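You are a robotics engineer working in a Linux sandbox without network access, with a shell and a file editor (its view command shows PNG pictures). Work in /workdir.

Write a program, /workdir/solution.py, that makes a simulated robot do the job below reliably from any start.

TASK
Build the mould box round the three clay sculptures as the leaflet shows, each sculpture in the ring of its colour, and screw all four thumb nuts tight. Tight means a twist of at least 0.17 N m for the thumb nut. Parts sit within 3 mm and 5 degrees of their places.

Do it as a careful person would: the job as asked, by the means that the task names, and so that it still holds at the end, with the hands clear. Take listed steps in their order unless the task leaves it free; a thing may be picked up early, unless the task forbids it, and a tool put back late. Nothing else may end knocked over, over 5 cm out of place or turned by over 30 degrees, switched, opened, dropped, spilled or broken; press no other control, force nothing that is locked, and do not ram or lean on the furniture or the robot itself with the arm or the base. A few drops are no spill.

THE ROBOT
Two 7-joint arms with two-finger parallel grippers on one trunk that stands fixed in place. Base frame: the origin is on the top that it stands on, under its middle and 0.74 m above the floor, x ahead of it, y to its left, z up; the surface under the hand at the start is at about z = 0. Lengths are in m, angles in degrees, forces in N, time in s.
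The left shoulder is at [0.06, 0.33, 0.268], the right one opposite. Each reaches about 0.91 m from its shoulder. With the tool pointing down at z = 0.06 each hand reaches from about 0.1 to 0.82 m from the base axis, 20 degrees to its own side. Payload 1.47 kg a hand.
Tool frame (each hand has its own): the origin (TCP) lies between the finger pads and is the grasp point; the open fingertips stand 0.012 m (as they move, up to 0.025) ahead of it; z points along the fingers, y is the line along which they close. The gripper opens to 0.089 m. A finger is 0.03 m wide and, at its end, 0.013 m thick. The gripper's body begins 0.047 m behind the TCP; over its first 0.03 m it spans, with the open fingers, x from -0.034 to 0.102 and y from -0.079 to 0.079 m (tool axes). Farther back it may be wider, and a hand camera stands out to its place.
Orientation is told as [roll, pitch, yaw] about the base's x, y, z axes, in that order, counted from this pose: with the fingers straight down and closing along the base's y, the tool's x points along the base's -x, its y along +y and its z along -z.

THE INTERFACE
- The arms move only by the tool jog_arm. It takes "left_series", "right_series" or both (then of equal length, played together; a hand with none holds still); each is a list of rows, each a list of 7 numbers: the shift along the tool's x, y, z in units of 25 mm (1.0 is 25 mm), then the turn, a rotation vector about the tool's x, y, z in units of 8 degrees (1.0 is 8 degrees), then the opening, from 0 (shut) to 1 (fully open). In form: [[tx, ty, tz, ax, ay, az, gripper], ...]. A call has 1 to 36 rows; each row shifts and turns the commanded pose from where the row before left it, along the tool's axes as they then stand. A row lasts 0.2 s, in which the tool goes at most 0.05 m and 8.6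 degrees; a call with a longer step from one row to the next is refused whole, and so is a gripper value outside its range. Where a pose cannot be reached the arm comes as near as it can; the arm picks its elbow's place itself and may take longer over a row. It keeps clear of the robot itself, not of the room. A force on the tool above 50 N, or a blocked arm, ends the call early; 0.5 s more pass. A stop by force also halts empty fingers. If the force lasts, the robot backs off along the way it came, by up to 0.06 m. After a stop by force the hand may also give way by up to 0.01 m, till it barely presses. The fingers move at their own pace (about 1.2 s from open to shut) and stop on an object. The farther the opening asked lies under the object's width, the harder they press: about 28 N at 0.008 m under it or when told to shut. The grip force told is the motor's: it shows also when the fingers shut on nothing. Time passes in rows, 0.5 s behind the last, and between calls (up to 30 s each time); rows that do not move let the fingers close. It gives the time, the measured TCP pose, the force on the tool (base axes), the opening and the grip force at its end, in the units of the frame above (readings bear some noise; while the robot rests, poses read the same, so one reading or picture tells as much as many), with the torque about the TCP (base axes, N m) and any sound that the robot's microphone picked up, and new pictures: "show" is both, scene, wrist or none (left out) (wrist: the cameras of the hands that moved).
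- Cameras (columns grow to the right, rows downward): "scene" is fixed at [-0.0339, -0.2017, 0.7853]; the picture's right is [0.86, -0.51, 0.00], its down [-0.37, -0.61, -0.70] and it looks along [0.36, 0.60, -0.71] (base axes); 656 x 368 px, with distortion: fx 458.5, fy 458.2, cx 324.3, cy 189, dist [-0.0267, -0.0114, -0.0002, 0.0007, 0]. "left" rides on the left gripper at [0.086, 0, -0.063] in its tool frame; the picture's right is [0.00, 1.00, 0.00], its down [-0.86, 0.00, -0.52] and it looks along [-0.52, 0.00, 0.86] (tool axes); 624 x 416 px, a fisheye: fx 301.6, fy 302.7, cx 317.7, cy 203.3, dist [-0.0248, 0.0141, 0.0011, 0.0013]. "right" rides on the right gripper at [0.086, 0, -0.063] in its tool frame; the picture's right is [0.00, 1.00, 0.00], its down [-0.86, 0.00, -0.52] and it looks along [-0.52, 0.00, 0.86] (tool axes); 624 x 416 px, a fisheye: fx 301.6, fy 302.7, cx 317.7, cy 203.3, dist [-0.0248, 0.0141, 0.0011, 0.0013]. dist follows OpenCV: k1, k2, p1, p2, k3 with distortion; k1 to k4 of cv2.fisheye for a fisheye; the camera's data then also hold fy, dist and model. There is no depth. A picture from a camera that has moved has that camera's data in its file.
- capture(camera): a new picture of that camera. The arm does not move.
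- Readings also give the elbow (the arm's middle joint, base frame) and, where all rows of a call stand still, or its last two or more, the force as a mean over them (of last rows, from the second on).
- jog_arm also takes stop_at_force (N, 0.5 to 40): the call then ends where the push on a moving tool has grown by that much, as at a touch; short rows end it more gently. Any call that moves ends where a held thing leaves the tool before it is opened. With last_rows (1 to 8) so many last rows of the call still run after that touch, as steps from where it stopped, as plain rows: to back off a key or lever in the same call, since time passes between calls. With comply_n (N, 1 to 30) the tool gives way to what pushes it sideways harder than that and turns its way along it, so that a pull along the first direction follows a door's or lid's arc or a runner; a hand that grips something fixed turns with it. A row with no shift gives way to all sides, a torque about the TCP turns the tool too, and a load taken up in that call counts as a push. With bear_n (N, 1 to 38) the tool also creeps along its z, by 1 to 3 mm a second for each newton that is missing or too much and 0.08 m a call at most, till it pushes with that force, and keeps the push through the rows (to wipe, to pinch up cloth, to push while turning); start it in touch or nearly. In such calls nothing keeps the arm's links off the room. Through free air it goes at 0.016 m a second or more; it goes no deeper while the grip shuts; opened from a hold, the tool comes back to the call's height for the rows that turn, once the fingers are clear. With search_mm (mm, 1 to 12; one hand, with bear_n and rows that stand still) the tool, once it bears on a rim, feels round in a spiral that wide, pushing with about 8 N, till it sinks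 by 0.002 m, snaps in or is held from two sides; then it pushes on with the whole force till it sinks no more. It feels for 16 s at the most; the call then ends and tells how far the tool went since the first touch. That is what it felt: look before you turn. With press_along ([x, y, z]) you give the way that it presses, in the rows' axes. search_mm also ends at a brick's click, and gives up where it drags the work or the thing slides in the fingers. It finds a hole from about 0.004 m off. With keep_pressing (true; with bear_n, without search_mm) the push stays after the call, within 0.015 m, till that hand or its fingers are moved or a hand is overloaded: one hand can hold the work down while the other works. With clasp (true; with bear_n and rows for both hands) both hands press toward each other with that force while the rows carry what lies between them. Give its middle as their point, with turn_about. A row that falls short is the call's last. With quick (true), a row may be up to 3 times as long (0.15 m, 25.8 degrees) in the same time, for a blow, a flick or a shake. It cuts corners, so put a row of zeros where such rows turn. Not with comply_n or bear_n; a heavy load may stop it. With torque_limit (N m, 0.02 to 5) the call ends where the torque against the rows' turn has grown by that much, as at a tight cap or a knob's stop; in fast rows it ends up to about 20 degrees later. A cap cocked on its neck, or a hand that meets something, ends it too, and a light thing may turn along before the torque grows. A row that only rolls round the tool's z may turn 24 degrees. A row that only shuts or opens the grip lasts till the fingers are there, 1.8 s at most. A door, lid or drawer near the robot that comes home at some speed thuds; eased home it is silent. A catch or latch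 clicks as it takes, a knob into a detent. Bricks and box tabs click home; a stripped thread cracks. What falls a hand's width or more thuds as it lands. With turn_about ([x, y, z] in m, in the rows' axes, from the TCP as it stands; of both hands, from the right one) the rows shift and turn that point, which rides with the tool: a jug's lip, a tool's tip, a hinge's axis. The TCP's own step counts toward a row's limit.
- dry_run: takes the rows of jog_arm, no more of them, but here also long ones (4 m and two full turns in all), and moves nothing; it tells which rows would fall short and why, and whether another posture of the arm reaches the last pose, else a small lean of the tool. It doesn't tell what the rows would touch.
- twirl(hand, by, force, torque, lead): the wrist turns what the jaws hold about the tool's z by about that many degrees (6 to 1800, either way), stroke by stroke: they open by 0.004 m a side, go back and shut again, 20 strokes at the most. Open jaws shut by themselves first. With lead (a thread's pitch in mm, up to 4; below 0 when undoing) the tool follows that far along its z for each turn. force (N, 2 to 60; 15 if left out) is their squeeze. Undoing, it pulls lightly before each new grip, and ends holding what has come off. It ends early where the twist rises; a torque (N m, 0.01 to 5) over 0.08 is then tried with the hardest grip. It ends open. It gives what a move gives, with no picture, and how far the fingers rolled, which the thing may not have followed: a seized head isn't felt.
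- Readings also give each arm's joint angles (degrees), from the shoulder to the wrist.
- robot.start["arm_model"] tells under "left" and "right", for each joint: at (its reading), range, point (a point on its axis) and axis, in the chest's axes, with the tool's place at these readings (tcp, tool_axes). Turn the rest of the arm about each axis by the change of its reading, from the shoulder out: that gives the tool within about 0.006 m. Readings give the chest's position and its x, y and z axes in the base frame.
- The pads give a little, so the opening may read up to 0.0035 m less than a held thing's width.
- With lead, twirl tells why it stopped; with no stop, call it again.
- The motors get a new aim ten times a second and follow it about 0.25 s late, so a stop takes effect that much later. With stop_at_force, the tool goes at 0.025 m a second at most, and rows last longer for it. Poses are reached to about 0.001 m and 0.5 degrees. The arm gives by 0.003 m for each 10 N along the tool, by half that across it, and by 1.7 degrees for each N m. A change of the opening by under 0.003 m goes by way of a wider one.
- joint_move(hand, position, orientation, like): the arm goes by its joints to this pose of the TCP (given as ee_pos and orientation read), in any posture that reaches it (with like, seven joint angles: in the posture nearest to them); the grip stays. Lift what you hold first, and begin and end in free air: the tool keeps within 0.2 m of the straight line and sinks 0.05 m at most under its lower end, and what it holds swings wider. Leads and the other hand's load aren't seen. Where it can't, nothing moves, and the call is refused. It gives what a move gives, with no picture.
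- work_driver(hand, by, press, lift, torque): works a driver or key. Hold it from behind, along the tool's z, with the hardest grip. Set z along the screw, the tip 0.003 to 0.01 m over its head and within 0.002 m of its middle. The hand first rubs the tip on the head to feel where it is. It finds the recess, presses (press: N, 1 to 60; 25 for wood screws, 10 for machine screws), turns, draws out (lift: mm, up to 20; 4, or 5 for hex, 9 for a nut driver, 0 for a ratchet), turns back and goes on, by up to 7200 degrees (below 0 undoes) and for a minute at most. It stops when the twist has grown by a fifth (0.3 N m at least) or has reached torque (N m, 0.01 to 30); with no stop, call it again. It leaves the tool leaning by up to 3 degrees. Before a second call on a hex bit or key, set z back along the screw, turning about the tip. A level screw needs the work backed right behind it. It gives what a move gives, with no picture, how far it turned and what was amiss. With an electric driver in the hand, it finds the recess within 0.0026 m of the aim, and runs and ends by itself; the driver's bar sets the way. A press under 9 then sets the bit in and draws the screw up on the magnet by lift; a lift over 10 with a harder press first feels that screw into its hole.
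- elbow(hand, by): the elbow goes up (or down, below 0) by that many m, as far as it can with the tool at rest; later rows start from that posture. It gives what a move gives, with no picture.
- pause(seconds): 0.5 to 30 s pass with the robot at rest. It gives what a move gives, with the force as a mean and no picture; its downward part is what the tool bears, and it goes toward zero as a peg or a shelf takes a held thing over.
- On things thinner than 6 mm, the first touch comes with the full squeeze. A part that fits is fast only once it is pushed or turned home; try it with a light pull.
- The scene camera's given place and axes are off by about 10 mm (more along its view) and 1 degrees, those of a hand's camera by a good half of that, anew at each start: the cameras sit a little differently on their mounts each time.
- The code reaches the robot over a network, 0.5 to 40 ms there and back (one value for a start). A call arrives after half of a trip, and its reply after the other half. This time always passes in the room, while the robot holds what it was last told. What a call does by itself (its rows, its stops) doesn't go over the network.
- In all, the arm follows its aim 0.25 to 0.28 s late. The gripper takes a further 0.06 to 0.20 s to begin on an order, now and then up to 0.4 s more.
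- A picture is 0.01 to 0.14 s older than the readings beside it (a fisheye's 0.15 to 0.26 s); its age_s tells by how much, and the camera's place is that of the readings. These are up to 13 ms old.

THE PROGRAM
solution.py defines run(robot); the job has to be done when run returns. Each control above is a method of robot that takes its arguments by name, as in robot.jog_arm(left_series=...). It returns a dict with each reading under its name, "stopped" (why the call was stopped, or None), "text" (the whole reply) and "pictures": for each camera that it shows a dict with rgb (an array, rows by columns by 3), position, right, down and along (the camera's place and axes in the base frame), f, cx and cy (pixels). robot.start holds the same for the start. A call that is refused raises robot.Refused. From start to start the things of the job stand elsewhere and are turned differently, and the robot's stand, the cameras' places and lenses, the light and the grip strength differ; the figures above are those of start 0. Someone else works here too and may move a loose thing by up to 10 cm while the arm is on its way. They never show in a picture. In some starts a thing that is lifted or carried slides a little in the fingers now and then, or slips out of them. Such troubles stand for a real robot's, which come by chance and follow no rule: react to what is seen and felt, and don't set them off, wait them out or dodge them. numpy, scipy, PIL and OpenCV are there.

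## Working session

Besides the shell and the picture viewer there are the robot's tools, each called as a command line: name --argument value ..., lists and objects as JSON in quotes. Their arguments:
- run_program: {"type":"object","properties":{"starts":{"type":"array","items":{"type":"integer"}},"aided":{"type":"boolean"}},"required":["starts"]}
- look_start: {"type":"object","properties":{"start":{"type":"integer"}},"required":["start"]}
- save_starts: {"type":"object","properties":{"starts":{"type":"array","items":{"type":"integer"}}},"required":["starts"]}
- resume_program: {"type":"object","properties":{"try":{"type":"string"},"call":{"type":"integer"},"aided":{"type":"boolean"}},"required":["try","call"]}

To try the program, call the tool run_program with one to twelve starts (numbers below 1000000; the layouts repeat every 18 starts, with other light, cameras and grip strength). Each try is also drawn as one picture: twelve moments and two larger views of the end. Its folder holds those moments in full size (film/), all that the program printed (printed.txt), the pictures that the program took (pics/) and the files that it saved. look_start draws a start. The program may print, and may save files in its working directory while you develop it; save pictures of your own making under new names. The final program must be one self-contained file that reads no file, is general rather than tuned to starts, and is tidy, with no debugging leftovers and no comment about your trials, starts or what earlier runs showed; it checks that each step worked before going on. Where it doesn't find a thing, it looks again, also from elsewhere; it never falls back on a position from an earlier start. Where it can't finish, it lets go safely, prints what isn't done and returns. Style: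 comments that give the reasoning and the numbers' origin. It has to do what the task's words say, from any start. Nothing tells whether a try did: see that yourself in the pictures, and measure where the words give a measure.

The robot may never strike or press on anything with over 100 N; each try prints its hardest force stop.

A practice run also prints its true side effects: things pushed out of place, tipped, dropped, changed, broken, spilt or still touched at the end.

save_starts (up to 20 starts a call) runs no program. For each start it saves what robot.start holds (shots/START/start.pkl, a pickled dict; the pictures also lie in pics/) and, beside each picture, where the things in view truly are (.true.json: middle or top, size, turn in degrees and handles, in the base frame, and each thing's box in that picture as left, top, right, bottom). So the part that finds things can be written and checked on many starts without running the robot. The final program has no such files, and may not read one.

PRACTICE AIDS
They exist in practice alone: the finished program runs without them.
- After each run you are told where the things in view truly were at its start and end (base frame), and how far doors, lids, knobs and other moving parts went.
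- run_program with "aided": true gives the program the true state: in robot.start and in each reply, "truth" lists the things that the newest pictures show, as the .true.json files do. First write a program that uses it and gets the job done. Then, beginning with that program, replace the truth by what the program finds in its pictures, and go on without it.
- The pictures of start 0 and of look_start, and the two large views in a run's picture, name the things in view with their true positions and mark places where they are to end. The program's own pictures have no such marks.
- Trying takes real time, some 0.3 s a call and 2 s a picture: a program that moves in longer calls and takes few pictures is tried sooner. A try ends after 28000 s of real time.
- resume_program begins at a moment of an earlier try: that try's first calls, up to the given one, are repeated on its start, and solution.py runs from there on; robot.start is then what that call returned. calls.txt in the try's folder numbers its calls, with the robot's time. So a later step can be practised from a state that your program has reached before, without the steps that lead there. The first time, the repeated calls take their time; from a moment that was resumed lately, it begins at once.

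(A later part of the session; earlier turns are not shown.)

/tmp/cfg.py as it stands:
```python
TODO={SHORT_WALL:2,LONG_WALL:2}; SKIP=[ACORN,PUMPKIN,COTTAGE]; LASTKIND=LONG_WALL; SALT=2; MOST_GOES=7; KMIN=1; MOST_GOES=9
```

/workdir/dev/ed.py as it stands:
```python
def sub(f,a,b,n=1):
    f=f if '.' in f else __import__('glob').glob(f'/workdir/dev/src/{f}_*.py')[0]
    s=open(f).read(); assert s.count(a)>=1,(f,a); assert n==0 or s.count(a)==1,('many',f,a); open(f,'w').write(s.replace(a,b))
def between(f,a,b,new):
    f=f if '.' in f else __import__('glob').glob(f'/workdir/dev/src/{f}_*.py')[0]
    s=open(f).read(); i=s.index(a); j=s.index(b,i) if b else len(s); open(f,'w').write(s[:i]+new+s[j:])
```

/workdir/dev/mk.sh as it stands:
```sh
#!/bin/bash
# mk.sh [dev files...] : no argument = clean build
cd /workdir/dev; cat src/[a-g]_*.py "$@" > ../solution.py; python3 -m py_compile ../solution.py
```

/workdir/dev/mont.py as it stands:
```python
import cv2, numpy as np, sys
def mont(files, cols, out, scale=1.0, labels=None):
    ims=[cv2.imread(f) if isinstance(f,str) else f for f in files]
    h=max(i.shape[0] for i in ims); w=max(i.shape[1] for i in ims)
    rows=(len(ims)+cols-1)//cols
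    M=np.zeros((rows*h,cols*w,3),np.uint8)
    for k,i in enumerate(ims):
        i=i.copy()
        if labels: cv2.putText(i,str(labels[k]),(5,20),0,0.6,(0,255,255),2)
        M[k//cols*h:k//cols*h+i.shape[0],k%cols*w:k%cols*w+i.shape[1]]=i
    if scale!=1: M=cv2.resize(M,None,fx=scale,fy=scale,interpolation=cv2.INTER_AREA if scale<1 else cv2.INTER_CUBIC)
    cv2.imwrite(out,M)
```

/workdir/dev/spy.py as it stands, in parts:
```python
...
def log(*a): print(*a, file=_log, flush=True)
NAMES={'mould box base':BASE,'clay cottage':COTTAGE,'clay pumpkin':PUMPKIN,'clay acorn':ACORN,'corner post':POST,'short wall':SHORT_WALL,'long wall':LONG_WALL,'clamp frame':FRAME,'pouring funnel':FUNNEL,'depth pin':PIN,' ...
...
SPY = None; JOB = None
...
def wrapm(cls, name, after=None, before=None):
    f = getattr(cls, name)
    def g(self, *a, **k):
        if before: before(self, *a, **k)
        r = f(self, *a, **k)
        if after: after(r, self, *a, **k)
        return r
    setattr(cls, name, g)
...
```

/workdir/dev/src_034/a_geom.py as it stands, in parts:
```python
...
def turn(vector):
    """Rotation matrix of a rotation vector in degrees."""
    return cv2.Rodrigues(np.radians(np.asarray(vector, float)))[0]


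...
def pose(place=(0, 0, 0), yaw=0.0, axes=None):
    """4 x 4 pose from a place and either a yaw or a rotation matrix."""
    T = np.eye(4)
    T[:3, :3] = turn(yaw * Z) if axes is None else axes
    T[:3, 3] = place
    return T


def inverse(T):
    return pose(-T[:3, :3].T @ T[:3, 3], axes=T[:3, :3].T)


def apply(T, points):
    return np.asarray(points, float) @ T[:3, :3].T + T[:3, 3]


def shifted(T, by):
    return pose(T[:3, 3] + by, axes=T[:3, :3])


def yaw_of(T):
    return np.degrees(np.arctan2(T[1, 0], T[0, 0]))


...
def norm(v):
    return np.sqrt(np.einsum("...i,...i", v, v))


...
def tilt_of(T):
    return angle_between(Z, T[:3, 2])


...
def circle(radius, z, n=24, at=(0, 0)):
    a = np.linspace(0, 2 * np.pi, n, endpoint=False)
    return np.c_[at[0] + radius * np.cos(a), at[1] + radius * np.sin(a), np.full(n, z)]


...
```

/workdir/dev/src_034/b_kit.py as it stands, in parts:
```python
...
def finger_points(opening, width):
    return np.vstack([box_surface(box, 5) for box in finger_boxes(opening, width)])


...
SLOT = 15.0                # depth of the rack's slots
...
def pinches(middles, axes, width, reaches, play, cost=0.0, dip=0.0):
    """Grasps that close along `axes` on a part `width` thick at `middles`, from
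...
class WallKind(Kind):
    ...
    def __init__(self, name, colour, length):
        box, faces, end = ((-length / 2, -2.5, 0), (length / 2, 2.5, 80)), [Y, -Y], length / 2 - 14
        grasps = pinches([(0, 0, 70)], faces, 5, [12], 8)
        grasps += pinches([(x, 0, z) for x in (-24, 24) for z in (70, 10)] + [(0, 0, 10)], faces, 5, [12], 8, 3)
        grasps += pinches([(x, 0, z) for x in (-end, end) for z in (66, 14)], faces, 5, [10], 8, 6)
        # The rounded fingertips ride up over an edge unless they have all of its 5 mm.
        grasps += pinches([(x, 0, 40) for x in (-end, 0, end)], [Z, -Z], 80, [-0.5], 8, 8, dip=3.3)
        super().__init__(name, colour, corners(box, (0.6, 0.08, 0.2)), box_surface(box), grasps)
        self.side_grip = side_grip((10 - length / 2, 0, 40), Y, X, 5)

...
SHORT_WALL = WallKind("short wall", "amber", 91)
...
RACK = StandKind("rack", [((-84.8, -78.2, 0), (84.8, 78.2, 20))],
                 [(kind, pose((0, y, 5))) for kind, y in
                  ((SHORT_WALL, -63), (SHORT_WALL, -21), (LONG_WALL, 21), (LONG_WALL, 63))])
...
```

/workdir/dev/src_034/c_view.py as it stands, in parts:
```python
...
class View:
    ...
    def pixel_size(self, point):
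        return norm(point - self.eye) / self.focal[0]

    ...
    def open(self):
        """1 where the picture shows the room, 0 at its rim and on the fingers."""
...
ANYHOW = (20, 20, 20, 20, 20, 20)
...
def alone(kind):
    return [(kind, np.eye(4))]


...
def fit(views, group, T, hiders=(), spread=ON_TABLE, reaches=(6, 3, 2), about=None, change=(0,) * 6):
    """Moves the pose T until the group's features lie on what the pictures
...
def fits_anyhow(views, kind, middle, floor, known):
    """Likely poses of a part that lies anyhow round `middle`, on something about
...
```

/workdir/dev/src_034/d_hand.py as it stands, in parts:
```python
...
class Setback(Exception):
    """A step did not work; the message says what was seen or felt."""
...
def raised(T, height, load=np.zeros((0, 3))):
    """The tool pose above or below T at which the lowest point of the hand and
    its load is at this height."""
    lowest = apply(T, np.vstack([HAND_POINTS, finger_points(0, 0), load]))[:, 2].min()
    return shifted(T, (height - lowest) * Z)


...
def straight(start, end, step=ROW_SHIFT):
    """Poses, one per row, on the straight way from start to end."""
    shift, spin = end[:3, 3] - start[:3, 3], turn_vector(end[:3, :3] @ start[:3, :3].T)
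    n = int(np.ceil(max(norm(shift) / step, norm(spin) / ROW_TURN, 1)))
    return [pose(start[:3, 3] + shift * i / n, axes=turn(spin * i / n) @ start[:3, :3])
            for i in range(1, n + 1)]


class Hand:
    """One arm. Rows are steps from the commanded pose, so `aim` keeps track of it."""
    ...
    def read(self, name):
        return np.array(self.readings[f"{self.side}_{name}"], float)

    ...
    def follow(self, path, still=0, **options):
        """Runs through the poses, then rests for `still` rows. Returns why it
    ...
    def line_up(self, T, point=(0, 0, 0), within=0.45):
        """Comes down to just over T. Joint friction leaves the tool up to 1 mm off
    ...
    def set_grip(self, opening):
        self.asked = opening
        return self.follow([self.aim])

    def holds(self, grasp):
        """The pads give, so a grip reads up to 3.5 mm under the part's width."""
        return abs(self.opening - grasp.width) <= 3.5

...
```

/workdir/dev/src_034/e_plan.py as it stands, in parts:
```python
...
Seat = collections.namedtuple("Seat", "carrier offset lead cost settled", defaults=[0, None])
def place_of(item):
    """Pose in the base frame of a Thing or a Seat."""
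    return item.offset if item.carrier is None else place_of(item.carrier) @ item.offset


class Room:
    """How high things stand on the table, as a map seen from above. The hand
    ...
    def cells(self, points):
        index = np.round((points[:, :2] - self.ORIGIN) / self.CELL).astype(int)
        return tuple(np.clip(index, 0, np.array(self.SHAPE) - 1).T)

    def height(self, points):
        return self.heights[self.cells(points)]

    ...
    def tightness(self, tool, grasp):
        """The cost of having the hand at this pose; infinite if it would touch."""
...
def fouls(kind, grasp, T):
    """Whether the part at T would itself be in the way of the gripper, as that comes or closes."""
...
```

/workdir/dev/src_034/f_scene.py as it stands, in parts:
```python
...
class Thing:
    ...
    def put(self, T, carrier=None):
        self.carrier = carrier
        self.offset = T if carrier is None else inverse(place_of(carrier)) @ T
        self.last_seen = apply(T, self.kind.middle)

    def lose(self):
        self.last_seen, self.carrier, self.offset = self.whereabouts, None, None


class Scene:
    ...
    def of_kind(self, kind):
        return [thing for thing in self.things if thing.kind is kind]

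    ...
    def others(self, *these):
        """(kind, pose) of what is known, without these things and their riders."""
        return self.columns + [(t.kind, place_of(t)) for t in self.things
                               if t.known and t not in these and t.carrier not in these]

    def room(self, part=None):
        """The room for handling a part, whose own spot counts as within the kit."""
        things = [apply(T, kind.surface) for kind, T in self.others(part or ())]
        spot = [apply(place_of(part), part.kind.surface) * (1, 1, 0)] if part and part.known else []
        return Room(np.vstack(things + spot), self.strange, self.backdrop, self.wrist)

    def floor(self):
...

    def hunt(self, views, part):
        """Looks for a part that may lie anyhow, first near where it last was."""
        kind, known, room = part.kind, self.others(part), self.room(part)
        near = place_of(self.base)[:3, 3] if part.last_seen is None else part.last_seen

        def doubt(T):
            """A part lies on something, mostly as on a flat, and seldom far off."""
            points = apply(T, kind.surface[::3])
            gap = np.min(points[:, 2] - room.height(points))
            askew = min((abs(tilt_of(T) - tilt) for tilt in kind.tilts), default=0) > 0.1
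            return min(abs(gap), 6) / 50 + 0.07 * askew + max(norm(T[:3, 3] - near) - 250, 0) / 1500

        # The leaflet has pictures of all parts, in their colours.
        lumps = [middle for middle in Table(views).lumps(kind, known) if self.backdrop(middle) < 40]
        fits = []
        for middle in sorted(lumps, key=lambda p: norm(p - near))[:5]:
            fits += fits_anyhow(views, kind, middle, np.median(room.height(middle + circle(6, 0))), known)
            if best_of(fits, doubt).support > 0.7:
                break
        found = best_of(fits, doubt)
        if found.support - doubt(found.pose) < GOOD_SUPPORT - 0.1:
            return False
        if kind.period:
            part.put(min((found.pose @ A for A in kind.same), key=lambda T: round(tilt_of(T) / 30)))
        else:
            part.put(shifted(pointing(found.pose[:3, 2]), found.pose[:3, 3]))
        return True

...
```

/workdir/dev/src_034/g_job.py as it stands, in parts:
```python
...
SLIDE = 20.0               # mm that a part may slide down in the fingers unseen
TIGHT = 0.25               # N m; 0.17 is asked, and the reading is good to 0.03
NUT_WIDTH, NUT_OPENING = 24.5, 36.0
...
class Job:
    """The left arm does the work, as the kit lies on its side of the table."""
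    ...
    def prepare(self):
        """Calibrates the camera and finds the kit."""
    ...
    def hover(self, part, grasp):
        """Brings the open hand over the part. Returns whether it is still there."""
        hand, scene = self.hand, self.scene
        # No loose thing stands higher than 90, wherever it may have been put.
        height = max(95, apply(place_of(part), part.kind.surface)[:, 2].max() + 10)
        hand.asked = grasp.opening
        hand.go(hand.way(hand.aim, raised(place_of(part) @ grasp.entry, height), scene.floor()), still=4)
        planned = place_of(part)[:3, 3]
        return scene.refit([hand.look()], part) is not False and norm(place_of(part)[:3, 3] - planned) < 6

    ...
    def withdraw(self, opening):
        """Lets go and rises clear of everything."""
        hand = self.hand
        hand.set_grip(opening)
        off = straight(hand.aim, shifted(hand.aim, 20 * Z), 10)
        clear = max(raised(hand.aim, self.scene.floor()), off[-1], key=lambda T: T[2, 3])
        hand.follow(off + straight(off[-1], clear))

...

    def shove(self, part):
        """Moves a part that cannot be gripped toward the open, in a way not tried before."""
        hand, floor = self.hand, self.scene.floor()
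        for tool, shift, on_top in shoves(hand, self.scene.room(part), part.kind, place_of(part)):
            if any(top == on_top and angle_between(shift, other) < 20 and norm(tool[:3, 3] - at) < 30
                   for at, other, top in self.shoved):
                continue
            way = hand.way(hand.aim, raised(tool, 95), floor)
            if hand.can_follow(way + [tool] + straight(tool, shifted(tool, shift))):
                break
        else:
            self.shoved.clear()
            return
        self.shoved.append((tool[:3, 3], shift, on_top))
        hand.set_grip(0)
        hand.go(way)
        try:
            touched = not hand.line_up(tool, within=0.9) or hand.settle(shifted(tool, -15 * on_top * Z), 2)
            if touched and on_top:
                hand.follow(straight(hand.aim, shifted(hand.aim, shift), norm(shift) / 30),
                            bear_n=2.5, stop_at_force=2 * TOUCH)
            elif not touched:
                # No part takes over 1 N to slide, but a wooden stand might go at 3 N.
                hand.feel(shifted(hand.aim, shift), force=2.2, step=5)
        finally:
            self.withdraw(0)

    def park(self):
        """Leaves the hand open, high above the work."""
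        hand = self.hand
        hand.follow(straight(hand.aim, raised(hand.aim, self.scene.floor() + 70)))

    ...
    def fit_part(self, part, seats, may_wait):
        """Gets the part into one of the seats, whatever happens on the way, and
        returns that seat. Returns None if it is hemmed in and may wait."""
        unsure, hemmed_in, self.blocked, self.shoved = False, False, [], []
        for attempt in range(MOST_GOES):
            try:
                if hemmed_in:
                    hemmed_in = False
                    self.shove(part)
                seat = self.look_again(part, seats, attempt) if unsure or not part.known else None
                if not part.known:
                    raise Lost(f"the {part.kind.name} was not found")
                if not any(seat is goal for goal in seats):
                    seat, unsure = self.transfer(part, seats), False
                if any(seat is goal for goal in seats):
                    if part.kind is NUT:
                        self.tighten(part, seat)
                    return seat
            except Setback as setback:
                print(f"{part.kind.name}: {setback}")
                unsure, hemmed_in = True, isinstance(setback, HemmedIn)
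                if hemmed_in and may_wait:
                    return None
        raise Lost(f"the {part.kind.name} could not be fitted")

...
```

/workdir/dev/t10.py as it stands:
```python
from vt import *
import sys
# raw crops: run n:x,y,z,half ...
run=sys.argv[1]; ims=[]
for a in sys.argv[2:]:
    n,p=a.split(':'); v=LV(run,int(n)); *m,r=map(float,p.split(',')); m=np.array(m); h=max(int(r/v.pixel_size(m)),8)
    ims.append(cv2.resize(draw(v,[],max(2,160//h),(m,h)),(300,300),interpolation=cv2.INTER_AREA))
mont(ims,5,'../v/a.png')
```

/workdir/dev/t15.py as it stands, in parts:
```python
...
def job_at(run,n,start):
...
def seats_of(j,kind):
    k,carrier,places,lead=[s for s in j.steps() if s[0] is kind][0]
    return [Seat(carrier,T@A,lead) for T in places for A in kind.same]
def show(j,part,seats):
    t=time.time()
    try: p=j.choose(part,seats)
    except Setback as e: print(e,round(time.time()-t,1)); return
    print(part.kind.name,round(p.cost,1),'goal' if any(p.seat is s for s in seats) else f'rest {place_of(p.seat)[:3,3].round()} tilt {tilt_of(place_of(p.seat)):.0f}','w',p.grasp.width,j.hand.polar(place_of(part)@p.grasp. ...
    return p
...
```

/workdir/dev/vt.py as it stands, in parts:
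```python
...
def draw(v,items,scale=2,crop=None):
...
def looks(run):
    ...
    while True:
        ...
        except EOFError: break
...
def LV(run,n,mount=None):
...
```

```bash
cd /workdir/runs; for d in 015_start1 015_start6 016_start1 016_start3 016_start6 033_start65 033_start70 034_start72; do echo "== $d"; grep -n "left the tool" $d/log.txt | grep -v SETBACK | cut -d: -f1 | while read n; do awk -v n=$n 'NR<=n && /^PLAN/{p=$0} NR==n{print p}' $d/log.txt | cut -c1-150; sed -n "$((n-3)),${n}p" $d/log.txt | cut -c1-150;  awk -v n=$n 'NR>n && /^(HUNT|confirm True|refit True (long|short))/{print; exit}' $d/log.txt | cut -c1-170; done; done
```

```text
== 015_start1
PLAN long wall cost 1.0 goal [ 424.   56.   88. -156.    0.    0.    0.] [ 348.   19.   97. -110.    0.    0.    0.]
  #310 589s jog_a L6 stop_a=7.0 p[294.7 683.5  87.2] o[ -0.1   0.  -99.8] F[ 0.5  1.  -0.7] T0.01 w20.8  
  #311 590s jog_a L1 p[294.7 683.5  87.1] o[ -0.2   0.  -99.7] F[0.3 0.  0.1] T0.04 w4.7  
  #312 591s jog_a L2 stop_a=14.0 p[294.5 683.6 107. ] o[ -0.1   0.  -99.8] F[ 0.2 -0.1  0.3] T-0.02 w4.7  
  #313 593s jog_a L13 p[353.1 598.5 211.8] o[ -0.2   0.  -97.4] F[ 1.6 -1.5  0.1] T0.03 w0.0 STOP row 7 : the held thing left the tool 
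HUNT True ['0.93/217', '0.92/233', '0.92/233', '0.53/177'] long wall [259.  674.7  23. ] yaw -96.4 tilt 91.8 | err [ 0.   0.7 -0. ] yaw -96.0 tilt 90
== 015_start6
PLAN long wall cost 2.0 goal [ 361.   62.   94. -173.   -1.    6.    0.] [ 289.   17.   97. -112.    0.    0.    0.]
  #498 876s jog_a L2 p[228.7 647.6  94.9] o[   0.1   -6.  -110.3] F[ 0.1  0.  -0.2] T-0.04 w20.9  
  #499 878s jog_a L1 p[228.7 647.5  94.8] o[   0.1   -6.  -110.4] F[ 0.2 -0.   0.2] T-0.04 w5.0  
  #500 879s jog_a L2 stop_a=14.0 p[229.9 645.2 114.6] o[   0.    -6.  -110.4] F[ 0.6 -0.7 -1.4] T-0.02 w5.6  
  #501 880s jog_a L14 p[231.7 647.6 192.9] o[   0.1   -5.4 -110.6] F[ 0.1 -0.2  0.3] T0.03 w0.2 STOP row 4 : the held thing left the tool 
== 016_start1
PLAN pumpkin cost 18.7 goal [ 136.  -68.   31. -183.    1.   15.    0.] [ 283.   18.   45. -208.    7.   13.    0.]
  #54 115s jog_a L1 p[109.2 203.5  31.5] o[ -0.1 -15.2 108.7] F[ 0.  -0.1  0.3] T-0.01 w33.5  
  #55 117s jog_a L2 stop_a=14.0 p[109.6 204.4  51.6] o[ -0.1 -15.2 108.7] F[-0.9 -0.4  0. ] T-0.02 w33.5  
     miss [0.1 0.2 0.7] [ 0.2 -0.  -0.1]
  #57 118s jog_a L17 p[167.4 163.2 184. ] o[  0.3 -14.9 116.1] F[ 0.2  0.  -0.7] T-0.01 w0.0 STOP row 7 : the held thing left the tool 
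HUNT True ['1.00/73', '1.00/72', '1.00/71', '1.00/71'] pumpkin [ 89.2 212.1  16. ] yaw -79.5 tilt 82.8 | err [ 0.2  0.1 -0. ] yaw -72.0 tilt 90
== 016_start3
PLAN thumb nut cost 2.8 goal [ 311.  -21.   35. -174.    0.    0.    0.] [ 325.   32.  133. -178.    0.    0.    0.]
  #463 798s jog_a L1 p[349.8 217.2  34.8] o[  0.    0.2 165. ] F[ 0.  -0.   0.4] T-0.02 w24.2  
  #464 799s jog_a L2 stop_a=14.0 p[349.8 218.1  54.8] o[  0.    0.2 165.1] F[ 0.1  0.2 -1. ] T0.0 w24.2  
     miss [ 0.1 -0.1 -0.1] [-0.1 -0.2  0.2]
  #466 801s jog_a L15 p[374.2 314.  179.3] o[  0.3   0.1 179.3] F[-0.4 -0.1  0. ] T0.0 w0.2 STOP row 7 : the held thing left the tool {'heard': 'thud'
HUNT True ['0.50/120', '0.84/73', '0.53/120', '0.89/72'] thumb nut [351.6 229.7  15. ] yaw -0.6 tilt 0.0
== 016_start6
PLAN thumb nut cost 12.6 goal [ 300.  -11.   40. -214.    8.   12.    0.] [ 174.    4.  138. -188.    2.   15.    0.]
  #594 939s jog_a L1 p[352.  271.1  38.5] o[  0. -15. 135.] F[-0.   0.2  0.1] T-0.04 w24.7  
  #595 940s jog_a L2 stop_a=14.0 p[351.7 271.6  58.4] o[  0.  -15.  134.9] F[0.9 0.2 0.2] T0.0 w0.2  
     miss [-0.   0.1 -1.2] [ 0.  0. -0.]
  #597 941s jog_a L11 p[354.3 270.7  60.1] o[ -0.3 -14.6 135. ] F[ 1.7 -0.2  2.4] T0.04 w0.2 STOP row 1 : the held thing left the tool 
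HUNT True ['0.55/120', '0.87/74', '0.63/117', '0.89/74'] thumb nut [348.2 277.3  15. ] yaw -0.2 tilt 0.0 | err [0.2 0.3 0. ] yaw -86.0 tilt 0
== 033_start65
PLAN long wall cost 16.8 AIR [ 448.   67.   38. -189.   -0.    0.    0.] [256. -20. 326. -70.  -0.   0.   0.]
  #634 958s jog_a L2 stop_a=7.0 p[237.6 740.5  38.4] o[   0.2    0.1 -122.6] F[ 1.  -0.6 -0.4] T-0.02 w88.8  
     miss [-0.1 -0.4  0.3] [0.2 0.1 0.1]
  #635 959s jog_a L1 p[238.5 742.   40.9] o[   0.     0.  -122.5] F[-0.2 -1.4  4. ] T0.04 w77.7  
  #637 960s jog_a L36 p[239.2 742.6  53.6] o[   0.     0.  -122.6] F[-0.2 -0.2  0.1] T0.02 w49.0 STOP row 3 : the held thing left the tool 
HUNT True ['0.78/196', '0.78/181', '0.79/197', '0.78/180'] long wall [203.8 694.8  21.2] yaw 58.1 tilt 90.5 | err [-0.2  0.8 -1.8] yaw -122.0 tilt 90
PLAN long wall cost 16.9 AIR [ 393.   66.   38. -190.   -1.    0.    0.] [ 281.  -31.  326. -239.    0.   -0.    0.]
  #704 1075s jog_a L7 p[301.7 185.  177.7] o[-0.2  0.1 90.1] F[-0.4  0.2 -0.7] T0.0 w78.7  
  #705 capture
held ['0.94/204', '0.97/204', '0.97/204', '0.97/204', '0.96/204'] moved [-0.5 -0.1 -0.2] [ 0.1 -0.1 -0.1] long wall [301.9 186.  162. ] yaw 90.2 tilt 
  #706 1077s jog_a L4 p[301.2 186.5 324.5] o[-0.6  0.5 90.1] F[ 0.1  0.5 -0.6] T0.01 w39.2 STOP row 4 : the held thing left the tool {'heard': 'thud'}
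HUNT True ['0.91/181', '0.91/164', '0.93/168', '0.92/182'] long wall [313.  189.4  42.3] yaw -97.5 tilt 32.0 | err [1.  0.4 0.3] yaw 82.0 tilt 146
== 033_start70
PLAN short wall cost 0.4 goal [ 397.   82.   88. -204.    0.    0.    0.] [ 275.    6.   97. -181.    0.    0.    0.]
  #282 429s jog_a L1 p[118.  722.7  87.6] o[   0.1    0.1 -122.9] F[0.1 0.1 0.1] T0.01 w4.8  
  #283 430s jog_a L2 stop_a=14.0 p[118.  723.  107.6] o[   0.1    0.1 -122.8] F[ 0.1 -0.2  0. ] T0.0 w4.8  
     miss [ 0.2  0.9 -0. ] [ 0.  -0.1 -0.2]
  #285 432s jog_a L27 p[131.6 716.9 233.2] o[   0.1    0.  -124.7] F[0.3 0.2 0.5] T0.02 w0.0 STOP row 9 : the held thing left the tool 
HUNT True ['0.32/141', '0.28/130', '0.26/117', '0.27/105'] short wall [129.2 933.8  51. ] yaw -177.4 tilt 13.6 | err [ 11.2 211.8  -1. ] yaw -122.0 tilt 10
== 034_start72
PLAN short wall cost 0.9 goal 5 21 [ 381.   81.   88. -200.    0.    0.    0.] [ 281.   42.   97. -224.    0.    0.    0.]
  #227 341s jog_a L1 p[116.6 707.7  87.7] o[  -0.1    0.  -118.6] F[-1.1  0.6  0.2] T0.03 w5.4  
  #228 343s jog_a L2 stop_a=14.0 p[117.1 707.2 106.5] o[   0.2   -0.1 -118.7] F[-0.1 -0.6 -1. ] T-0.02 w4.9  
     miss [-0.6 -0.6 -1.1] [-0.2 -0.1 -0.1]
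  #230 345s jog_a L25 p[139.  697.2 230.7] o[   0.     0.2 -126. ] F[ 1.5  0.1 -0.1] T-0.01 w0.0 STOP row 10 : the held thing left the tool 
HUNT True ['0.87/104', '0.59/119', '0.87/104', '0.59/119'] short wall [ 85.  722.3  12.1] yaw 60.6 tilt 71.9 | err [-1.  -0.7 -3.9] yaw -119.0 tilt 110
```

```bash
cd /workdir/dev; python3 - <<'E'
from vt import *
for r in ('035_start75','035_start70'):
    print(r, sorted(looks(r)))
E
sed -n 320,345p ../runs/035_start75/log.txt | cut -c1-170; sed -n 374,392p ../runs/035_start75/log.txt | cut -c1-170
```

```text
035_start75 [4, 7, 10, 13, 16, 19, 22, 25, 32, 35, 45, 48, 51, 59, 62, 73, 76, 79, 87, 90, 102, 105, 108, 118, 121, 131, 134, 137, 150, 153, 156, 159, 162, 165, 168, 171, 179, 182, 192, 195, 198, 210, 213, 216, 219, 222, 225, 228, 240, 243, 246, 249, 252, 255, 258, 272, 275, 278, 281, 284, 287, 290, 303, 306, 309, 312, 315, 318, 321, 332, 335, 338, 341, 344, 347, 350, 363, 366, 369, 372, 375, 378, 381, 395, 398, 401, 404, 407, 410, 413, 425, 428, 431, 434, 437, 440, 443, 446, 461, 464, 467, 470, 473, 476, 479, 482, 490, 493, 496, 499, 502, 505, 508, 512, 519, 522, 525, 528, 531, 534, 537, 540, 548, 551, 554, 557, 560, 563, 566, 569, 575, 578, 581, 584, 587, 590, 593, 597, 604, 607, 610, 613, 616, 619, 622, 625, 631, 634, 637, 640, 643, 646, 649, 652, 658, 661, 664, 667, 670, 673, 676, 680, 687, 690, 693, 696, 699, 702, 705, 708]
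035_start70 [4, 7, 10, 13, 16, 19, 22, 25, 33, 36, 49, 52, 55, 63, 66, 77, 80, 83, 92, 95, 104, 107, 110, 120, 123, 139, 142, 145, 160, 163, 166, 169, 172, 175, 178, 181, 184, 187, 190, 193, 200, 203, 206, 209, 212, 215, 218, 221, 234, 237, 240, 243, 246, 249, 252, 255, 258, 261, 264, 267, 270, 273, 276, 279, 282, 289, 292, 295, 298, 301, 304, 307, 310, 316, 319, 322, 325, 328, 331, 334, 337, 342, 345, 348, 351, 354, 357, 360, 363, 368, 371, 374, 377, 380, 383, 386, 389, 394, 397, 400, 403, 406, 409, 412, 415, 420, 423, 426, 429, 432, 435, 438, 441, 446, 449, 452, 455, 458, 461, 464, 467, 472, 475, 478, 481, 484, 487, 490, 493]
confirm False 0.00/478 off [0.4 0.1 0.1] short wall [213.5 657.9  45. ] yaw -68.7 tilt 0.0 | err [-18.5  -9.1  -6. ] yaw -69.0 tilt 34
HUNT True ['0.21/145', '0.18/138', '0.21/143', '0.21/141'] short wall [230.3 665.9  47.8] yaw 111.1 tilt 34.1 | err [-1.7 -1.1 -3.2] yaw -69.0 tilt 34
SETBACK no way was found to grip the short wall
PLAN shoves 24 0 (array([254., 605.,  54.]), array([-40., 103.,  -0.]), False) 12
  #230 355s jog_a L1 p[269.1 673.1 157.5] o[-0.1  0.  25.1] F[-0.1 -0.  -0. ] T-0.02 w0.1  
  #231 360s jog_a L24 p[256.7 603.4 120. ] o[  -0.2    0.1 -159.1] F[ 1.  -0.9  0. ] T0.01 w0.1  
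  #232 364s jog_a L8 stop_a=7.0 p[256.2 605.3  64. ] o[  -0.2    0.1 -159. ] F[-0.5 -0.4  0. ] T-0.02 w0.1  
     miss [2.2 0.6 1.2] [ 0.2 -0.  -0.1]
  #233 365s jog_a L3 stop_a=7.0 p[253.9 604.6  59.4] o[  -0.2    0.1 -159. ] F[-0.4  0.2  0.5] T-0.01 w0.1  
     miss [-0.1 -0.1 -0.4] [ 0.2 -0.  -0.1]
  #234 366s jog_a L3 stop_a=2 p[253.3 604.2  54. ] o[  -0.2    0.1 -159. ] F[ 0.1 -0.1  0.3] T-0.01 w0.1  
     miss [-0.7 -0.5  0.2] [ 0.2 -0.  -0.1]
  #235 367s jog_a L23 stop_a=2.2 p[251.7 611.   54.3] o[  -0.2    0.1 -158.9] F[-0.8  0.1  0.2] T0.0 w0.1 STOP row 3 : force 
  #236 368s jog_a L1 p[251.7 610.8  54.3] o[  -0.2    0.1 -159. ] F[ 0.2 -0.  -0.1] T-0.01 w0.1  
  #237 369s jog_a L5 p[250.3 610.2 155. ] o[  -0.3    0.3 -159. ] F[ 0.4 -0.6 -1.3] T-0.01 w0.1  
  #239 372s jog_a L9 p[285.5 655.9 276. ] o[   0.1   -0.3 -124.9] F[-0.   0.1  0.2] T-0.01 w88.9  
  #240 capture
  #242 374s jog_a L12 p[450.2 365.7 276.9] o[   0.3    0.2 -175. ] F[-0.3 -0.  -0.3] T0.0 w88.9  
  #243 capture
  #245 377s jog_a L12 p[340.9  47.8 277.1] o[  0.3   0.1 135.1] F[ 0.1 -0.4 -0.1] T-0.02 w88.9  
  #246 capture
refit True 0.90/1013 base [291.5 420.9  57. ] yaw -87.2 tilt 0.0 | err [-0.5 -1.1  0. ] yaw -87.0 tilt 0
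refit True 0.80/570 tray [348.4 190.   15. ] yaw -89.9 tilt 0.0
refit True 0.66/412 rack [231.7 668.4  10. ] yaw -69.1 tilt 0.0
refit True 0.82/811 trestle [455.7 670.    7. ] yaw -83.8 tilt 0.0
refit True 1.00/30 acorn [215.5 115.7  19.1] yaw -3.9 tilt 0.0 | err [ 0.5 -1.3  0.1] yaw -77.0 tilt 0
PLAN shoves 52 39 (array([244., 676., 112.]), array([-103.,  -39.,    0.]), True) 12
  #260 429s jog_a L1 p[246.1 661.3 155.3] o[ -0.3  -0.1 -21.7] F[ 0.  0. -0.] T0.0 w0.4  
  #261 433s jog_a L18 p[243.9 674.5 117.4] o[   0.1   -0.1 -159.6] F[ 1.  -0.4  0.2] T0.03 w0.4  
  #262 434s jog_a L3 stop_a=7.0 p[243.2 673.8 118.9] o[   0.1   -0.1 -159.4] F[-0.2 -0.2  0.3] T-0.02 w0.4  
     miss [-0.5 -1.8 -1.6] [-0.1  0.1 -0.1]
  #263 435s jog_a L3 stop_a=7.0 p[242.8 676.2 117.2] o[   0.1   -0.1 -159.4] F[-0.4 -0.1 -0.5] T-0.01 w0.4  
     miss [-0.9  0.6 -0.3] [-0.1  0.1 -0.1]
  #264 437s jog_a L3 stop_a=7.0 p[244.5 676.2 114.4] o[   0.1   -0.1 -159.4] F[ 0.4 -0.1 -1.1] T0.02 w0.4  
     miss [ 0.8  0.6 -0.1] [-0.1  0.1 -0.1]
  #265 438s jog_a L3 stop_a=7.0 p[243.8 675.3 111.3] o[   0.1   -0.1 -159.4] F[0.  0.3 0.5] T-0.02 w0.4  
     miss [ 0.1 -0.3 -0.2] [-0.1  0.1 -0.1]
  #266 439s jog_a L6 stop_a=2 p[243.9 675.7 108.9] o[   0.1   -0.1 -159.4] F[-0.6  0.5  0.2] T0.0 w0.4 STOP row 3 : force 
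  #267 445s jog_a L31 bear_n=2.5 stop_a=14.0 p[141.5 637.4  79.7] o[   0.1   -0.1 -159.4] F[-0.3 -0.2  0.4] T-0.03 w0.4  
  #268 446s jog_a L1 p[141.7 637.3  79.7] o[   0.1   -0.1 -159.4] F[0.4 0.  0.2] T-0.01 w0.4  
  #269 447s jog_a L4 p[141.6 637.8 155.9] o[   0.    -0.1 -159.4] F[-0.1  0.3 -0.8] T0.01 w0.4  
  #271 450s jog_a L9 p[286.4 655.6 277.5] o[   0.     0.1 -125. ] F[ 0.4 -0.3  0.1] T0.01 w88.2  
  #272 capture
  #274 453s jog_a L12 p[450.7 366.9 277. ] o[   0.2    0.1 -175. ] F[ 0.1 -0.4  0.1] T0.04 w88.2  
  #275 capture
```

```bash
cd /workdir/dev; python3 t10.py 035_start75 249:235,668,45,95 252:235,668,45,95 255:235,668,45,95 258:235,668,45,95 240:235,668,45,95 && cp ../v/a.png ../v/b.png; python3 t10.py 035_start70 243:200,672,50,95 246:200,672,50,95 249:200,672,50,95 252:200,672,50,95 255:200,672,50,95; python3 -c "
import cv2,numpy as np
cv2.imwrite('/workdir/v/a.png',np.vstack([cv2.imread('/workdir/v/b.png'),cv2.imread('/workdir/v/a.png')]))"
```

```text
(no output)
```

View /workdir/v/a.png

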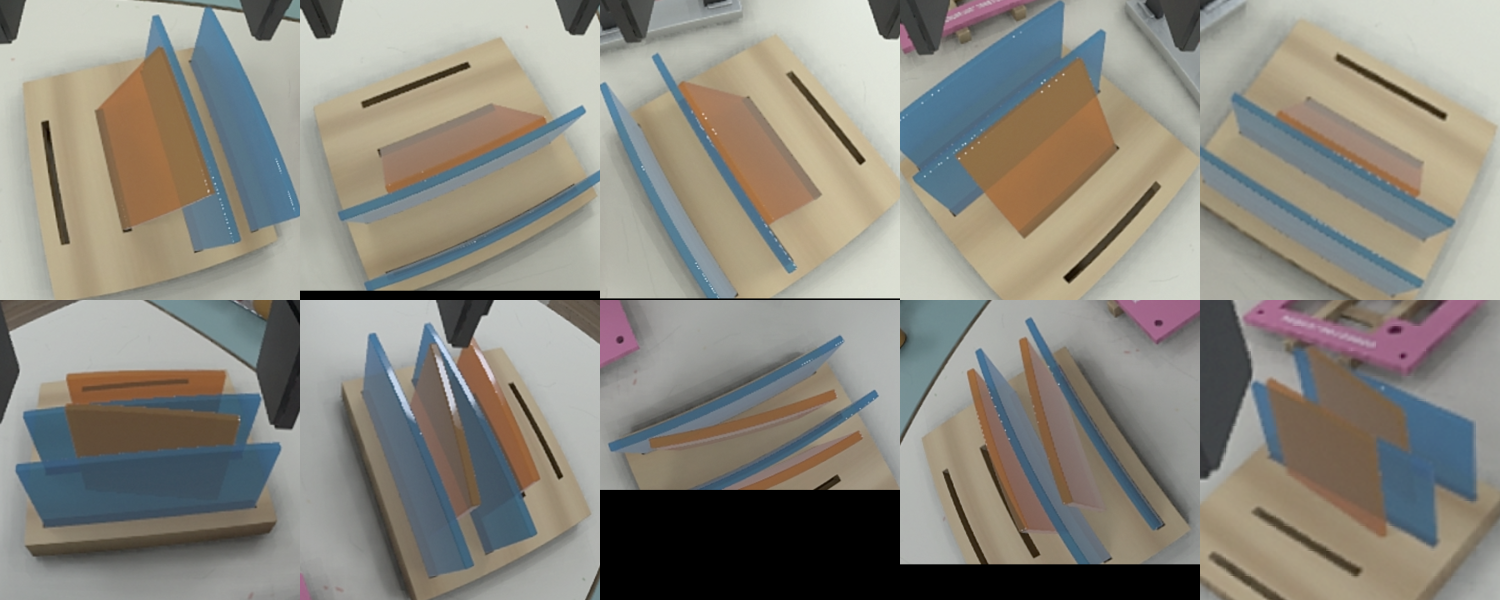

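```bash
cd /workdir/dev; cat > t25.py <<'E'
from t15 import *
# offline hunt: run n KIND idx nviews
run,n,kind=sys.argv[1],int(sys.argv[2]),globals()[sys.argv[3]]
j=job_at(run,n,int(run.split('start')[1])); part=j.scene.of_kind(kind)[int(sys.argv[4])]
vs=[LV(run,m) for m in sorted(looks(run)) if m<=n][-int(sys.argv[5]):]
print([(t['centre'],t['yaw'],t['tilt']) for v in vs[-3:] for t in v.truth if NAMES.get(t['name']) is kind][:4])
print([(t.known, t.carrier and t.carrier.kind.name) for t in j.scene.things if isinstance(t.kind,WallKind)])
part.lose(); part.last_seen=place_of(j.scene.rack)[:3,3]+(0,0,60)
_b=best_of
def best_of(fits,*a):
    global FITS
    FITS=list(fits); return _b(FITS,*a)
t=time.time(); r=j.scene.hunt(vs,part); print(r,round(time.time()-t,1))
for f in sorted(FITS,key=lambda f:-f.support)[:5]: print(round(f.support,2),f.points,apply(f.pose,kind.middle).round(1),round(yaw_of(f.pose)),round(tilt_of(f.pose)))
if r:
    T=place_of(part); print('=>',apply(T,kind.middle),round(yaw_of(T)),round(tilt_of(T)))
    c=apply(T,kind.middle); mont([cv2.resize(draw(v,[(alone(kind),T,j.scene.others(part))],3,(c,int(80/v.pixel_size(c)))),(300,300)) for v in vs[-5:]],5,'../v/a.png')
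    show(j,part,seats_of(j,kind))
E
python3 t25.py 035_start75 228 SHORT_WALL 1 7; python3 t25.py 035_start70 181 SHORT_WALL 0 7; python3 t25.py 035_start70 218 SHORT_WALL 0 7;  python3 t25.py 035_start70 255 SHORT_WALL 1 7
```

```text
[([0.296, 0.344, 0.054], -176.0, 0), ([0.232, 0.667, 0.051], -69.0, 34), ([0.296, 0.344, 0.054], -176.0, 0), ([0.232, 0.667, 0.051], -69.0, 34)]
[(True, 'base'), (True, None), (True, 'rack'), (True, 'rack')]
True 16.5
[([0.118, 0.722, 0.045], -123.0, 0), ([0.183, 0.682, 0.06], -127.0, 3), ([0.118, 0.722, 0.045], -123.0, 0), ([0.183, 0.682, 0.06], -127.0, 3)]
[(True, 'rack'), (True, None), (True, 'rack'), (True, 'rack')]
True 5.7
[([0.118, 0.722, 0.045], -123.0, 0), ([0.184, 0.682, 0.06], -127.0, 3), ([0.118, 0.722, 0.045], -123.0, 0), ([0.184, 0.682, 0.06], -127.0, 3)]
[(True, 'rack'), (False, None), (True, 'rack'), (True, 'rack')]
True 11.5
[([0.211, 0.665, 0.06], -134.0, 0), ([0.184, 0.682, 0.06], -127.0, 3), ([0.211, 0.665, 0.06], -134.0, 0), ([0.184, 0.682, 0.06], -127.0, 3)]
[(False, None), (True, None), (True, 'rack'), (True, 'rack')]
True 6.0Traceback (most recent call last):
  File "/workdir/dev/t25.py", line 14, in <module>
    for f in sorted(FITS,key=lambda f:-f.support)[:5]: print(round(f.support,2),f.points,apply(f.pose,kind.middle).round(1),round(yaw_of(f.pose)),round(tilt_of(f.pose)))
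                    ^^^^
NameError: name 'FITS' is not defined
Traceback (most recent call last):
  File "/workdir/dev/t25.py", line 14, in <module>
    for f in sorted(FITS,key=lambda f:-f.support)[:5]: print(round(f.support,2),f.points,apply(f.pose,kind.middle).round(1),round(yaw_of(f.pose)),round(tilt_of(f.pose)))
                    ^^^^
NameError: name 'FITS' is not defined
Traceback (most recent call last):
  File "/workdir/dev/t25.py", line 14, in <module>
    for f in sorted(FITS,key=lambda f:-f.support)[:5]: print(round(f.support,2),f.points,apply(f.pose,kind.middle).round(1),round(yaw_of(f.pose)),round(tilt_of(f.pose)))
                    ^^^^
NameError: name 'FITS' is not defined
Traceback (most recent call last):
  File "/workdir/dev/t25.py", line 14, in <module>
    for f in sorted(FITS,key=lambda f:-f.support)[:5]: print(round(f.support,2),f.points,apply(f.pose,kind.middle).round(1),round(yaw_of(f.pose)),round(tilt_of(f.pose)))
                    ^^^^
NameError: name 'FITS' is not defined
```

```bash
cd /workdir/dev; python3 - <<'E'
s=open('t25.py').read()
s=s.replace("t=time.time(); r=j.scene.hunt","import vt; vt.best_of=best_of\nt=time.time(); r=j.scene.hunt")
open('t25.py','w').write(s)
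E
cat > e7.py <<'E'
from ed import *
sub('b','''        grasps += pinches([(x, 0, z) for x in (-end, end) for z in (66, 14)], faces, 5, [10], 8, 6)
''','''        grasps += pinches([(x, 0, z) for x in (-end, end) for z in (66, 14)], faces, 5, [10], 8, 6)
        # On the rack's top, a wall stands out only 15 mm above those in the slots.
        grasps += pinches([(x, 0, 75) for x in (-24, 0, 24)], faces, 5, [6], 8, 7)
''')
sub('f','''        fits = []
        for middle in sorted(lumps, key=lambda p: norm(p - near))[:5]:
            fits += fits_anyhow(views, kind, middle, np.median(room.height(middle + circle(6, 0))), known)
            if best_of(fits, doubt).support > 0.7:
                break
''','''        fits = [fit(views, alone(kind), T, known, ANYHOW, (8, 5, 3, 2)) for T in self.leaning_poses(part)]
        for middle in sorted(lumps, key=lambda p: norm(p - near))[:5]:
            if best_of(fits, doubt).support > 0.7:
                break
            fits += fits_anyhow(views, kind, middle, np.median(room.height(middle + circle(6, 0))), known)
''')
sub('f','''    def hunt(self, views, part):
''','''    def racked(self, part):
        """If the part is a wall, the others that stand in the rack."""
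        return [t for t in self.things if t.carrier is self.rack and t is not part and isinstance(part.kind, WallKind)]

    def leaning_poses(self, part):
        """Where a wall may have toppled against one in the rack, which hides much of it."""
        poses = []
        for other, side, lean in itertools.product(self.racked(part), (-1, 1), (0, 8, 16, 24, 33, 42)):
            slope = np.radians(lean)
            foot = side * (5.5 + min((80 - SLOT) * np.tan(slope), 80 * np.sin(slope)))
            poses.append(place_of(other) @ pose((0, foot, SLOT), axes=turn(side * lean * X)))
        return poses

    def hunt(self, views, part):
''')
E
python3 e7.py; python3 t25.py 035_start75 228 SHORT_WALL 1 7; cp ../v/a.png ../v/b.png; python3 t25.py 035_start70 181 SHORT_WALL 0 7; python3 t25.py 035_start70 218 SHORT_WALL 0 7;  python3 t25.py 035_start70 255 SHORT_WALL 1 7;  python3 t25.py 035_start70 282 SHORT_WALL 1 20
```

```text
[([0.296, 0.344, 0.054], -176.0, 0), ([0.232, 0.667, 0.051], -69.0, 34), ([0.296, 0.344, 0.054], -176.0, 0), ([0.232, 0.667, 0.051], -69.0, 34)]
[(True, 'base'), (True, None), (True, 'rack'), (True, 'rack')]
True 4.3
0.71 351 [233.4 666.5  49.1] -68 31
0.63 261 [232.  666.4  50.2] -69 34
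0.57 231 [229.8 665.7  46.9] -69 34
0.54 726 [232.1 666.4  50.8] -69 33
0.54 550 [232.  666.4  50.5] -69 33
=> [233.36 666.52  49.1 ] -68 31
no way was found to grip the short wall 2.2
[([0.118, 0.722, 0.045], -123.0, 0), ([0.183, 0.682, 0.06], -127.0, 3), ([0.118, 0.722, 0.045], -123.0, 0), ([0.183, 0.682, 0.06], -127.0, 3)]
[(True, 'rack'), (True, None), (True, 'rack'), (True, 'rack')]
True 4.7
0.92 168 [185.2 681.   59. ] -127 1
0.62 326 [183.4 681.7  59.4] -127 3
0.6 320 [183.9 681.3  59.4] -127 2
0.51 419 [183.4 681.7  59.4] -127 3
0.24 325 [172.9 693.8  60. ] -130 25
=> [185.15 680.98  59.  ] -127 1
no way was found to grip the short wall 0.4
[([0.118, 0.722, 0.045], -123.0, 0), ([0.184, 0.682, 0.06], -127.0, 3), ([0.118, 0.722, 0.045], -123.0, 0), ([0.184, 0.682, 0.06], -127.0, 3)]
[(True, 'rack'), (False, None), (True, 'rack'), (True, 'rack')]
True 15.1
0.87 445 [117.3 722.1  44.4] 57 1
0.86 445 [117.2 722.1  44.4] -123 1
0.86 445 [117.2 722.1  44.4] -123 1
0.86 604 [117.2 722.1  44.4] -123 179
0.86 604 [117.2 722.1  44.4] -123 179
=> [117.22 722.13  44.4 ] -123 1
short wall 0.7 goal w 5 [ 396.   82.   87. -204.    1.   -0.    0.] [ 273.    5.   97. -182.    0.    0.    0.] 0.1
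[([0.211, 0.665, 0.06], -134.0, 0), ([0.184, 0.682, 0.06], -127.0, 3), ([0.211, 0.665, 0.06], -134.0, 0), ([0.184, 0.682, 0.06], -127.0, 3)]
[(False, None), (True, None), (True, 'rack'), (True, 'rack')]
True 5.3
0.85 322 [184.1 682.2  59.5] -127 3
0.85 322 [184.1 682.2  59.5] -127 3
0.85 321 [184.  682.2  59.6] -127 3
0.55 441 [172.9 690.5  62.7] -127 24
0.55 441 [172.9 690.5  62.8] -127 24
=> [184.06 682.22  59.54] -127 3
short wall 10.0 goal w 5 [ 373.   70.  113. -197.    3.   -1.    0.] [ 273.    5.  108. -182.    0.    0.    0.] 0.1
[([0.211, 0.665, 0.06], -134.0, 0), ([0.184, 0.682, 0.06], -127.0, 3), ([0.211, 0.665, 0.06], -134.0, 0), ([0.184, 0.682, 0.06], -127.0, 3)]
[(False, None), (True, None), (True, 'rack'), (True, 'rack')]
True 12.7
0.85 971 [184.  682.1  59.5] -127 3
0.85 971 [184.  682.1  59.5] -127 3
0.85 971 [184.  682.1  59.5] -127 3
0.58 975 [191.7 676.2  60.3] -127 11
0.57 975 [191.8 676.1  60.3] -127 12
=> [183.98 682.08  59.53] -127 3
short wall 9.9 goal w 5 [ 373.   70.  113. -197.    3.   -1.    0.] [ 273.    5.  108. -182.    0.    0.    0.] 0.1
```

```bash
cd /workdir/dev; cat > e7.py <<'E'
from ed import *
sub('b','for x in (-24, 0, 24)], faces, 5, [6], 8, 7)','for x in (-24, 0, 24)], faces, 5, [5], 8, 7)')
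sub('g','''        # No loose thing stands higher than 90, wherever it may have been put.
        height = max(95, apply(''','''        height = max(OVER_LOOSE, apply(''')
sub('g','raised(tool, 95)','raised(tool, OVER_LOOSE)')
sub('g','''TIGHT = 0.25 ''','''OVER_LOOSE = 105.0         # no loose thing is this high, not even a wall on the rack's top
TIGHT = 0.25 ''')
sub('g','''    def shove(self, part):
''','''    def prop_up(self, part):
        """A wall that has toppled against another in the rack leaves no room for a finger
        between them. Pinching the two together stands it up on the rack's top, from where it
        sticks out above the other. Returns whether that was done."""
        hand, scene, plan = self.hand, self.scene, None
        for other in scene.racked(part):
            points = apply(inverse(place_of(other)) @ place_of(part), part.kind.surface)
            height = min(points[:, 2].max(), 80) - 12
            crest = points[points[:, 2] > height]
            if np.abs(crest[:, 1]).min() < 8 and np.abs(crest[:, 1]).max() < 26:
                middle = np.clip(crest[:, 0].mean(), -35, 35), 4.5 * np.sign(points[:, 1].mean()), height
                plan = self.plan(other, pinches([middle], [Y, -Y], 20, [0], 14),
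                                 [Seat(None, place_of(other), 0)], scene.room(other, part))
                break
        if not plan:
            return False
        try:
            self.hover(other, plan.grasp)
            tool = place_of(other) @ plan.grasp.tool
            # The lift frees a foot that is caught in its slot, yet keeps the other wall in its own.
            for lift in (SLOT - 3, 0):
                if not hand.line_up(tool, within=0.9):
                    break
                hand.set_grip(0)
                hand.follow(straight(hand.aim, shifted(hand.aim, lift * Z), 3), still=3)
                hand.set_grip(plan.grasp.opening)
        finally:
            self.withdraw(plan.grasp.opening)
        return True

    def shove(self, part):
''')
sub('g','''                    self.shove(part)
''','''                    if attempt % 3 == 0 or not self.prop_up(part):
                        self.shove(part)
''')
sub('f','''    def room(self, part=None):
        """The room for handling a part, whose own spot counts as within the kit."""
        things = [apply(T, kind.surface) for kind, T in self.others(part or ())]
        spot = [apply(place_of(part), part.kind.surface) * (1, 1, 0)] if part and part.known else []
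        return Room(np.vstack(things + spot), self.strange, self.backdrop, self.wrist)
''','''    def room(self, *parts):
        """The room for handling these parts, whose own spots count as within the kit."""
        things = [apply(T, kind.surface) for kind, T in self.others(*parts)]
        spots = [apply(place_of(part), part.kind.surface) * (1, 1, 0) for part in parts if part.known]
        return Room(np.vstack(things + spots), self.strange, self.backdrop, self.wrist)
''')
sub('f','''        return self.columns + [(t.kind, place_of(t)) for t in self.things
                               if t.known and t not in these and t.carrier not in these]''','''        return self.columns + [(t.kind, place_of(t)) for t in self.things
                               if t.known and t not in these and t.carrier not in these]''')
E
python3 e7.py
cat > slips.py <<'E'


# practice harness: let a wall slide out during the lift, then have it returned to its slot
_rng = None; ARMED = False
def _arm(j, p, held, seat):
    global ARMED, WANT
    if WANT: ARMED, WANT = True, False
WANT = False
wrapm(Job, 'carry', None, _arm)
wrapm(Job, 'prop_up', lambda r, j, p: log('PLAN prop_up', r))
_go = Hand.go
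def _dropping(h, path, still=0):
    global ARMED
    if not ARMED: return _go(h, path, still)
    ARMED = False; up = _rng.uniform(10, 80); side = _rng.choice([-1, 1]) * _rng.uniform(1, 3.5)
    h.follow(straight(h.aim, shifted(h.aim, up * Z + side * h.aim[:3, 1]), 22))
    h.set_grip(h.opening + 4); h.follow(straight(h.aim, shifted(h.aim, 40 * Z), 22)); h.set_grip(0)
    raise Setback(f'DROP up {up:.0f} side {side:.1f}')
Hand.go = _dropping
def _run(robot):
    global WANT, _rng
    _rng = np.random.default_rng(int(abs(SPY.start['left_ee_pos'][0]) * 1e5) + SALT)
    job = Job(robot); job.prepare(); sc = job.scene
    walls = [t for t in sc.things if isinstance(t.kind, WallKind)]
    for i in ORDER:
        w = walls[i]; kind, T = RACK.holds[i]; WANT = True
        try: job.fit_part(w, [Seat(sc.rack, T @ A, SLOT) for A in kind.same], False)
        except Lost as e: print('LOST', e); log('DONE LOST', e); break
        print('ok', i, round(SPY.clock))
    job.park()
E
echo "SALT=0; MOST_GOES=8; ORDER=[0,3,0,3,0,3]" > /tmp/cfg.py; ./mk.sh spy.py slips.py /tmp/cfg.py; grep -n "others(" src/* | grep "or ()" ; python3 t25.py 035_start70 181 SHORT_WALL 1 7 | tail -1
```

```text
no way was found to grip the short wall 0.4
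```

```bash
cd /workdir/dev; cat > t26.py <<'E'
from t15 import *
run,n='035_start70',181
j=job_at(run,n,70); part=j.scene.of_kind(SHORT_WALL)[1]
for th in j.scene.things:
    if isinstance(th.kind,WallKind): print(th.kind.name, th.known and (apply(place_of(th),th.kind.middle),yaw_of(place_of(th)),tilt_of(place_of(th))))
for z in (59,59.5,60):
    T=pose((185.2,681,z-40),-127); part.put(T); room=j.scene.room(part)
    gs=[g for g in SHORT_WALL.grasps if g.cost==7 and g.tool[2,2]<-0.99]
    for g in gs[:3]:
        tool=T@g.tool; f=apply(tool,finger_points(g.opening,g.width)); print(z,room.tightness(tool,g),f[:,2].min(),room.height(f).max(),room.grown[0][room.cells(f)].max(),fouls(SHORT_WALL,g,T))
E
python3 t26.py
```

```text
short wall (array([117.63, 722.02,  45.  ]), np.float64(-122.71119151385456), np.float64(0.00011459665254114654))
short wall (array([183.39, 681.75,  59.41]), np.float64(52.98750520164589), np.float64(3.496995064078508))
long wall (array([188.31, 676.62,  45.  ]), np.float64(-122.71119151385456), np.float64(0.00011459665254114654))
long wall (array([223.64, 653.93,  45.  ]), np.float64(-122.71119151385456), np.float64(0.00011459665254114654))
59 0.0 89.0 85.0 85.5 False
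59 1.0 87.01961971372015 85.0 85.5 False
59 1.0 87.01961971372015 85.0 85.5 False
59.5 0.0 89.5 85.0 85.5 False
59.5 1.0 87.51961971372015 85.0 85.5 False
59.5 1.0 87.51961971372015 85.0 85.5 False
60 0.0 90.0 85.0 85.5 False
60 0.0 88.01961971372015 85.0 85.5 False
60 0.0 88.01961971372015 85.0 85.5 False
```

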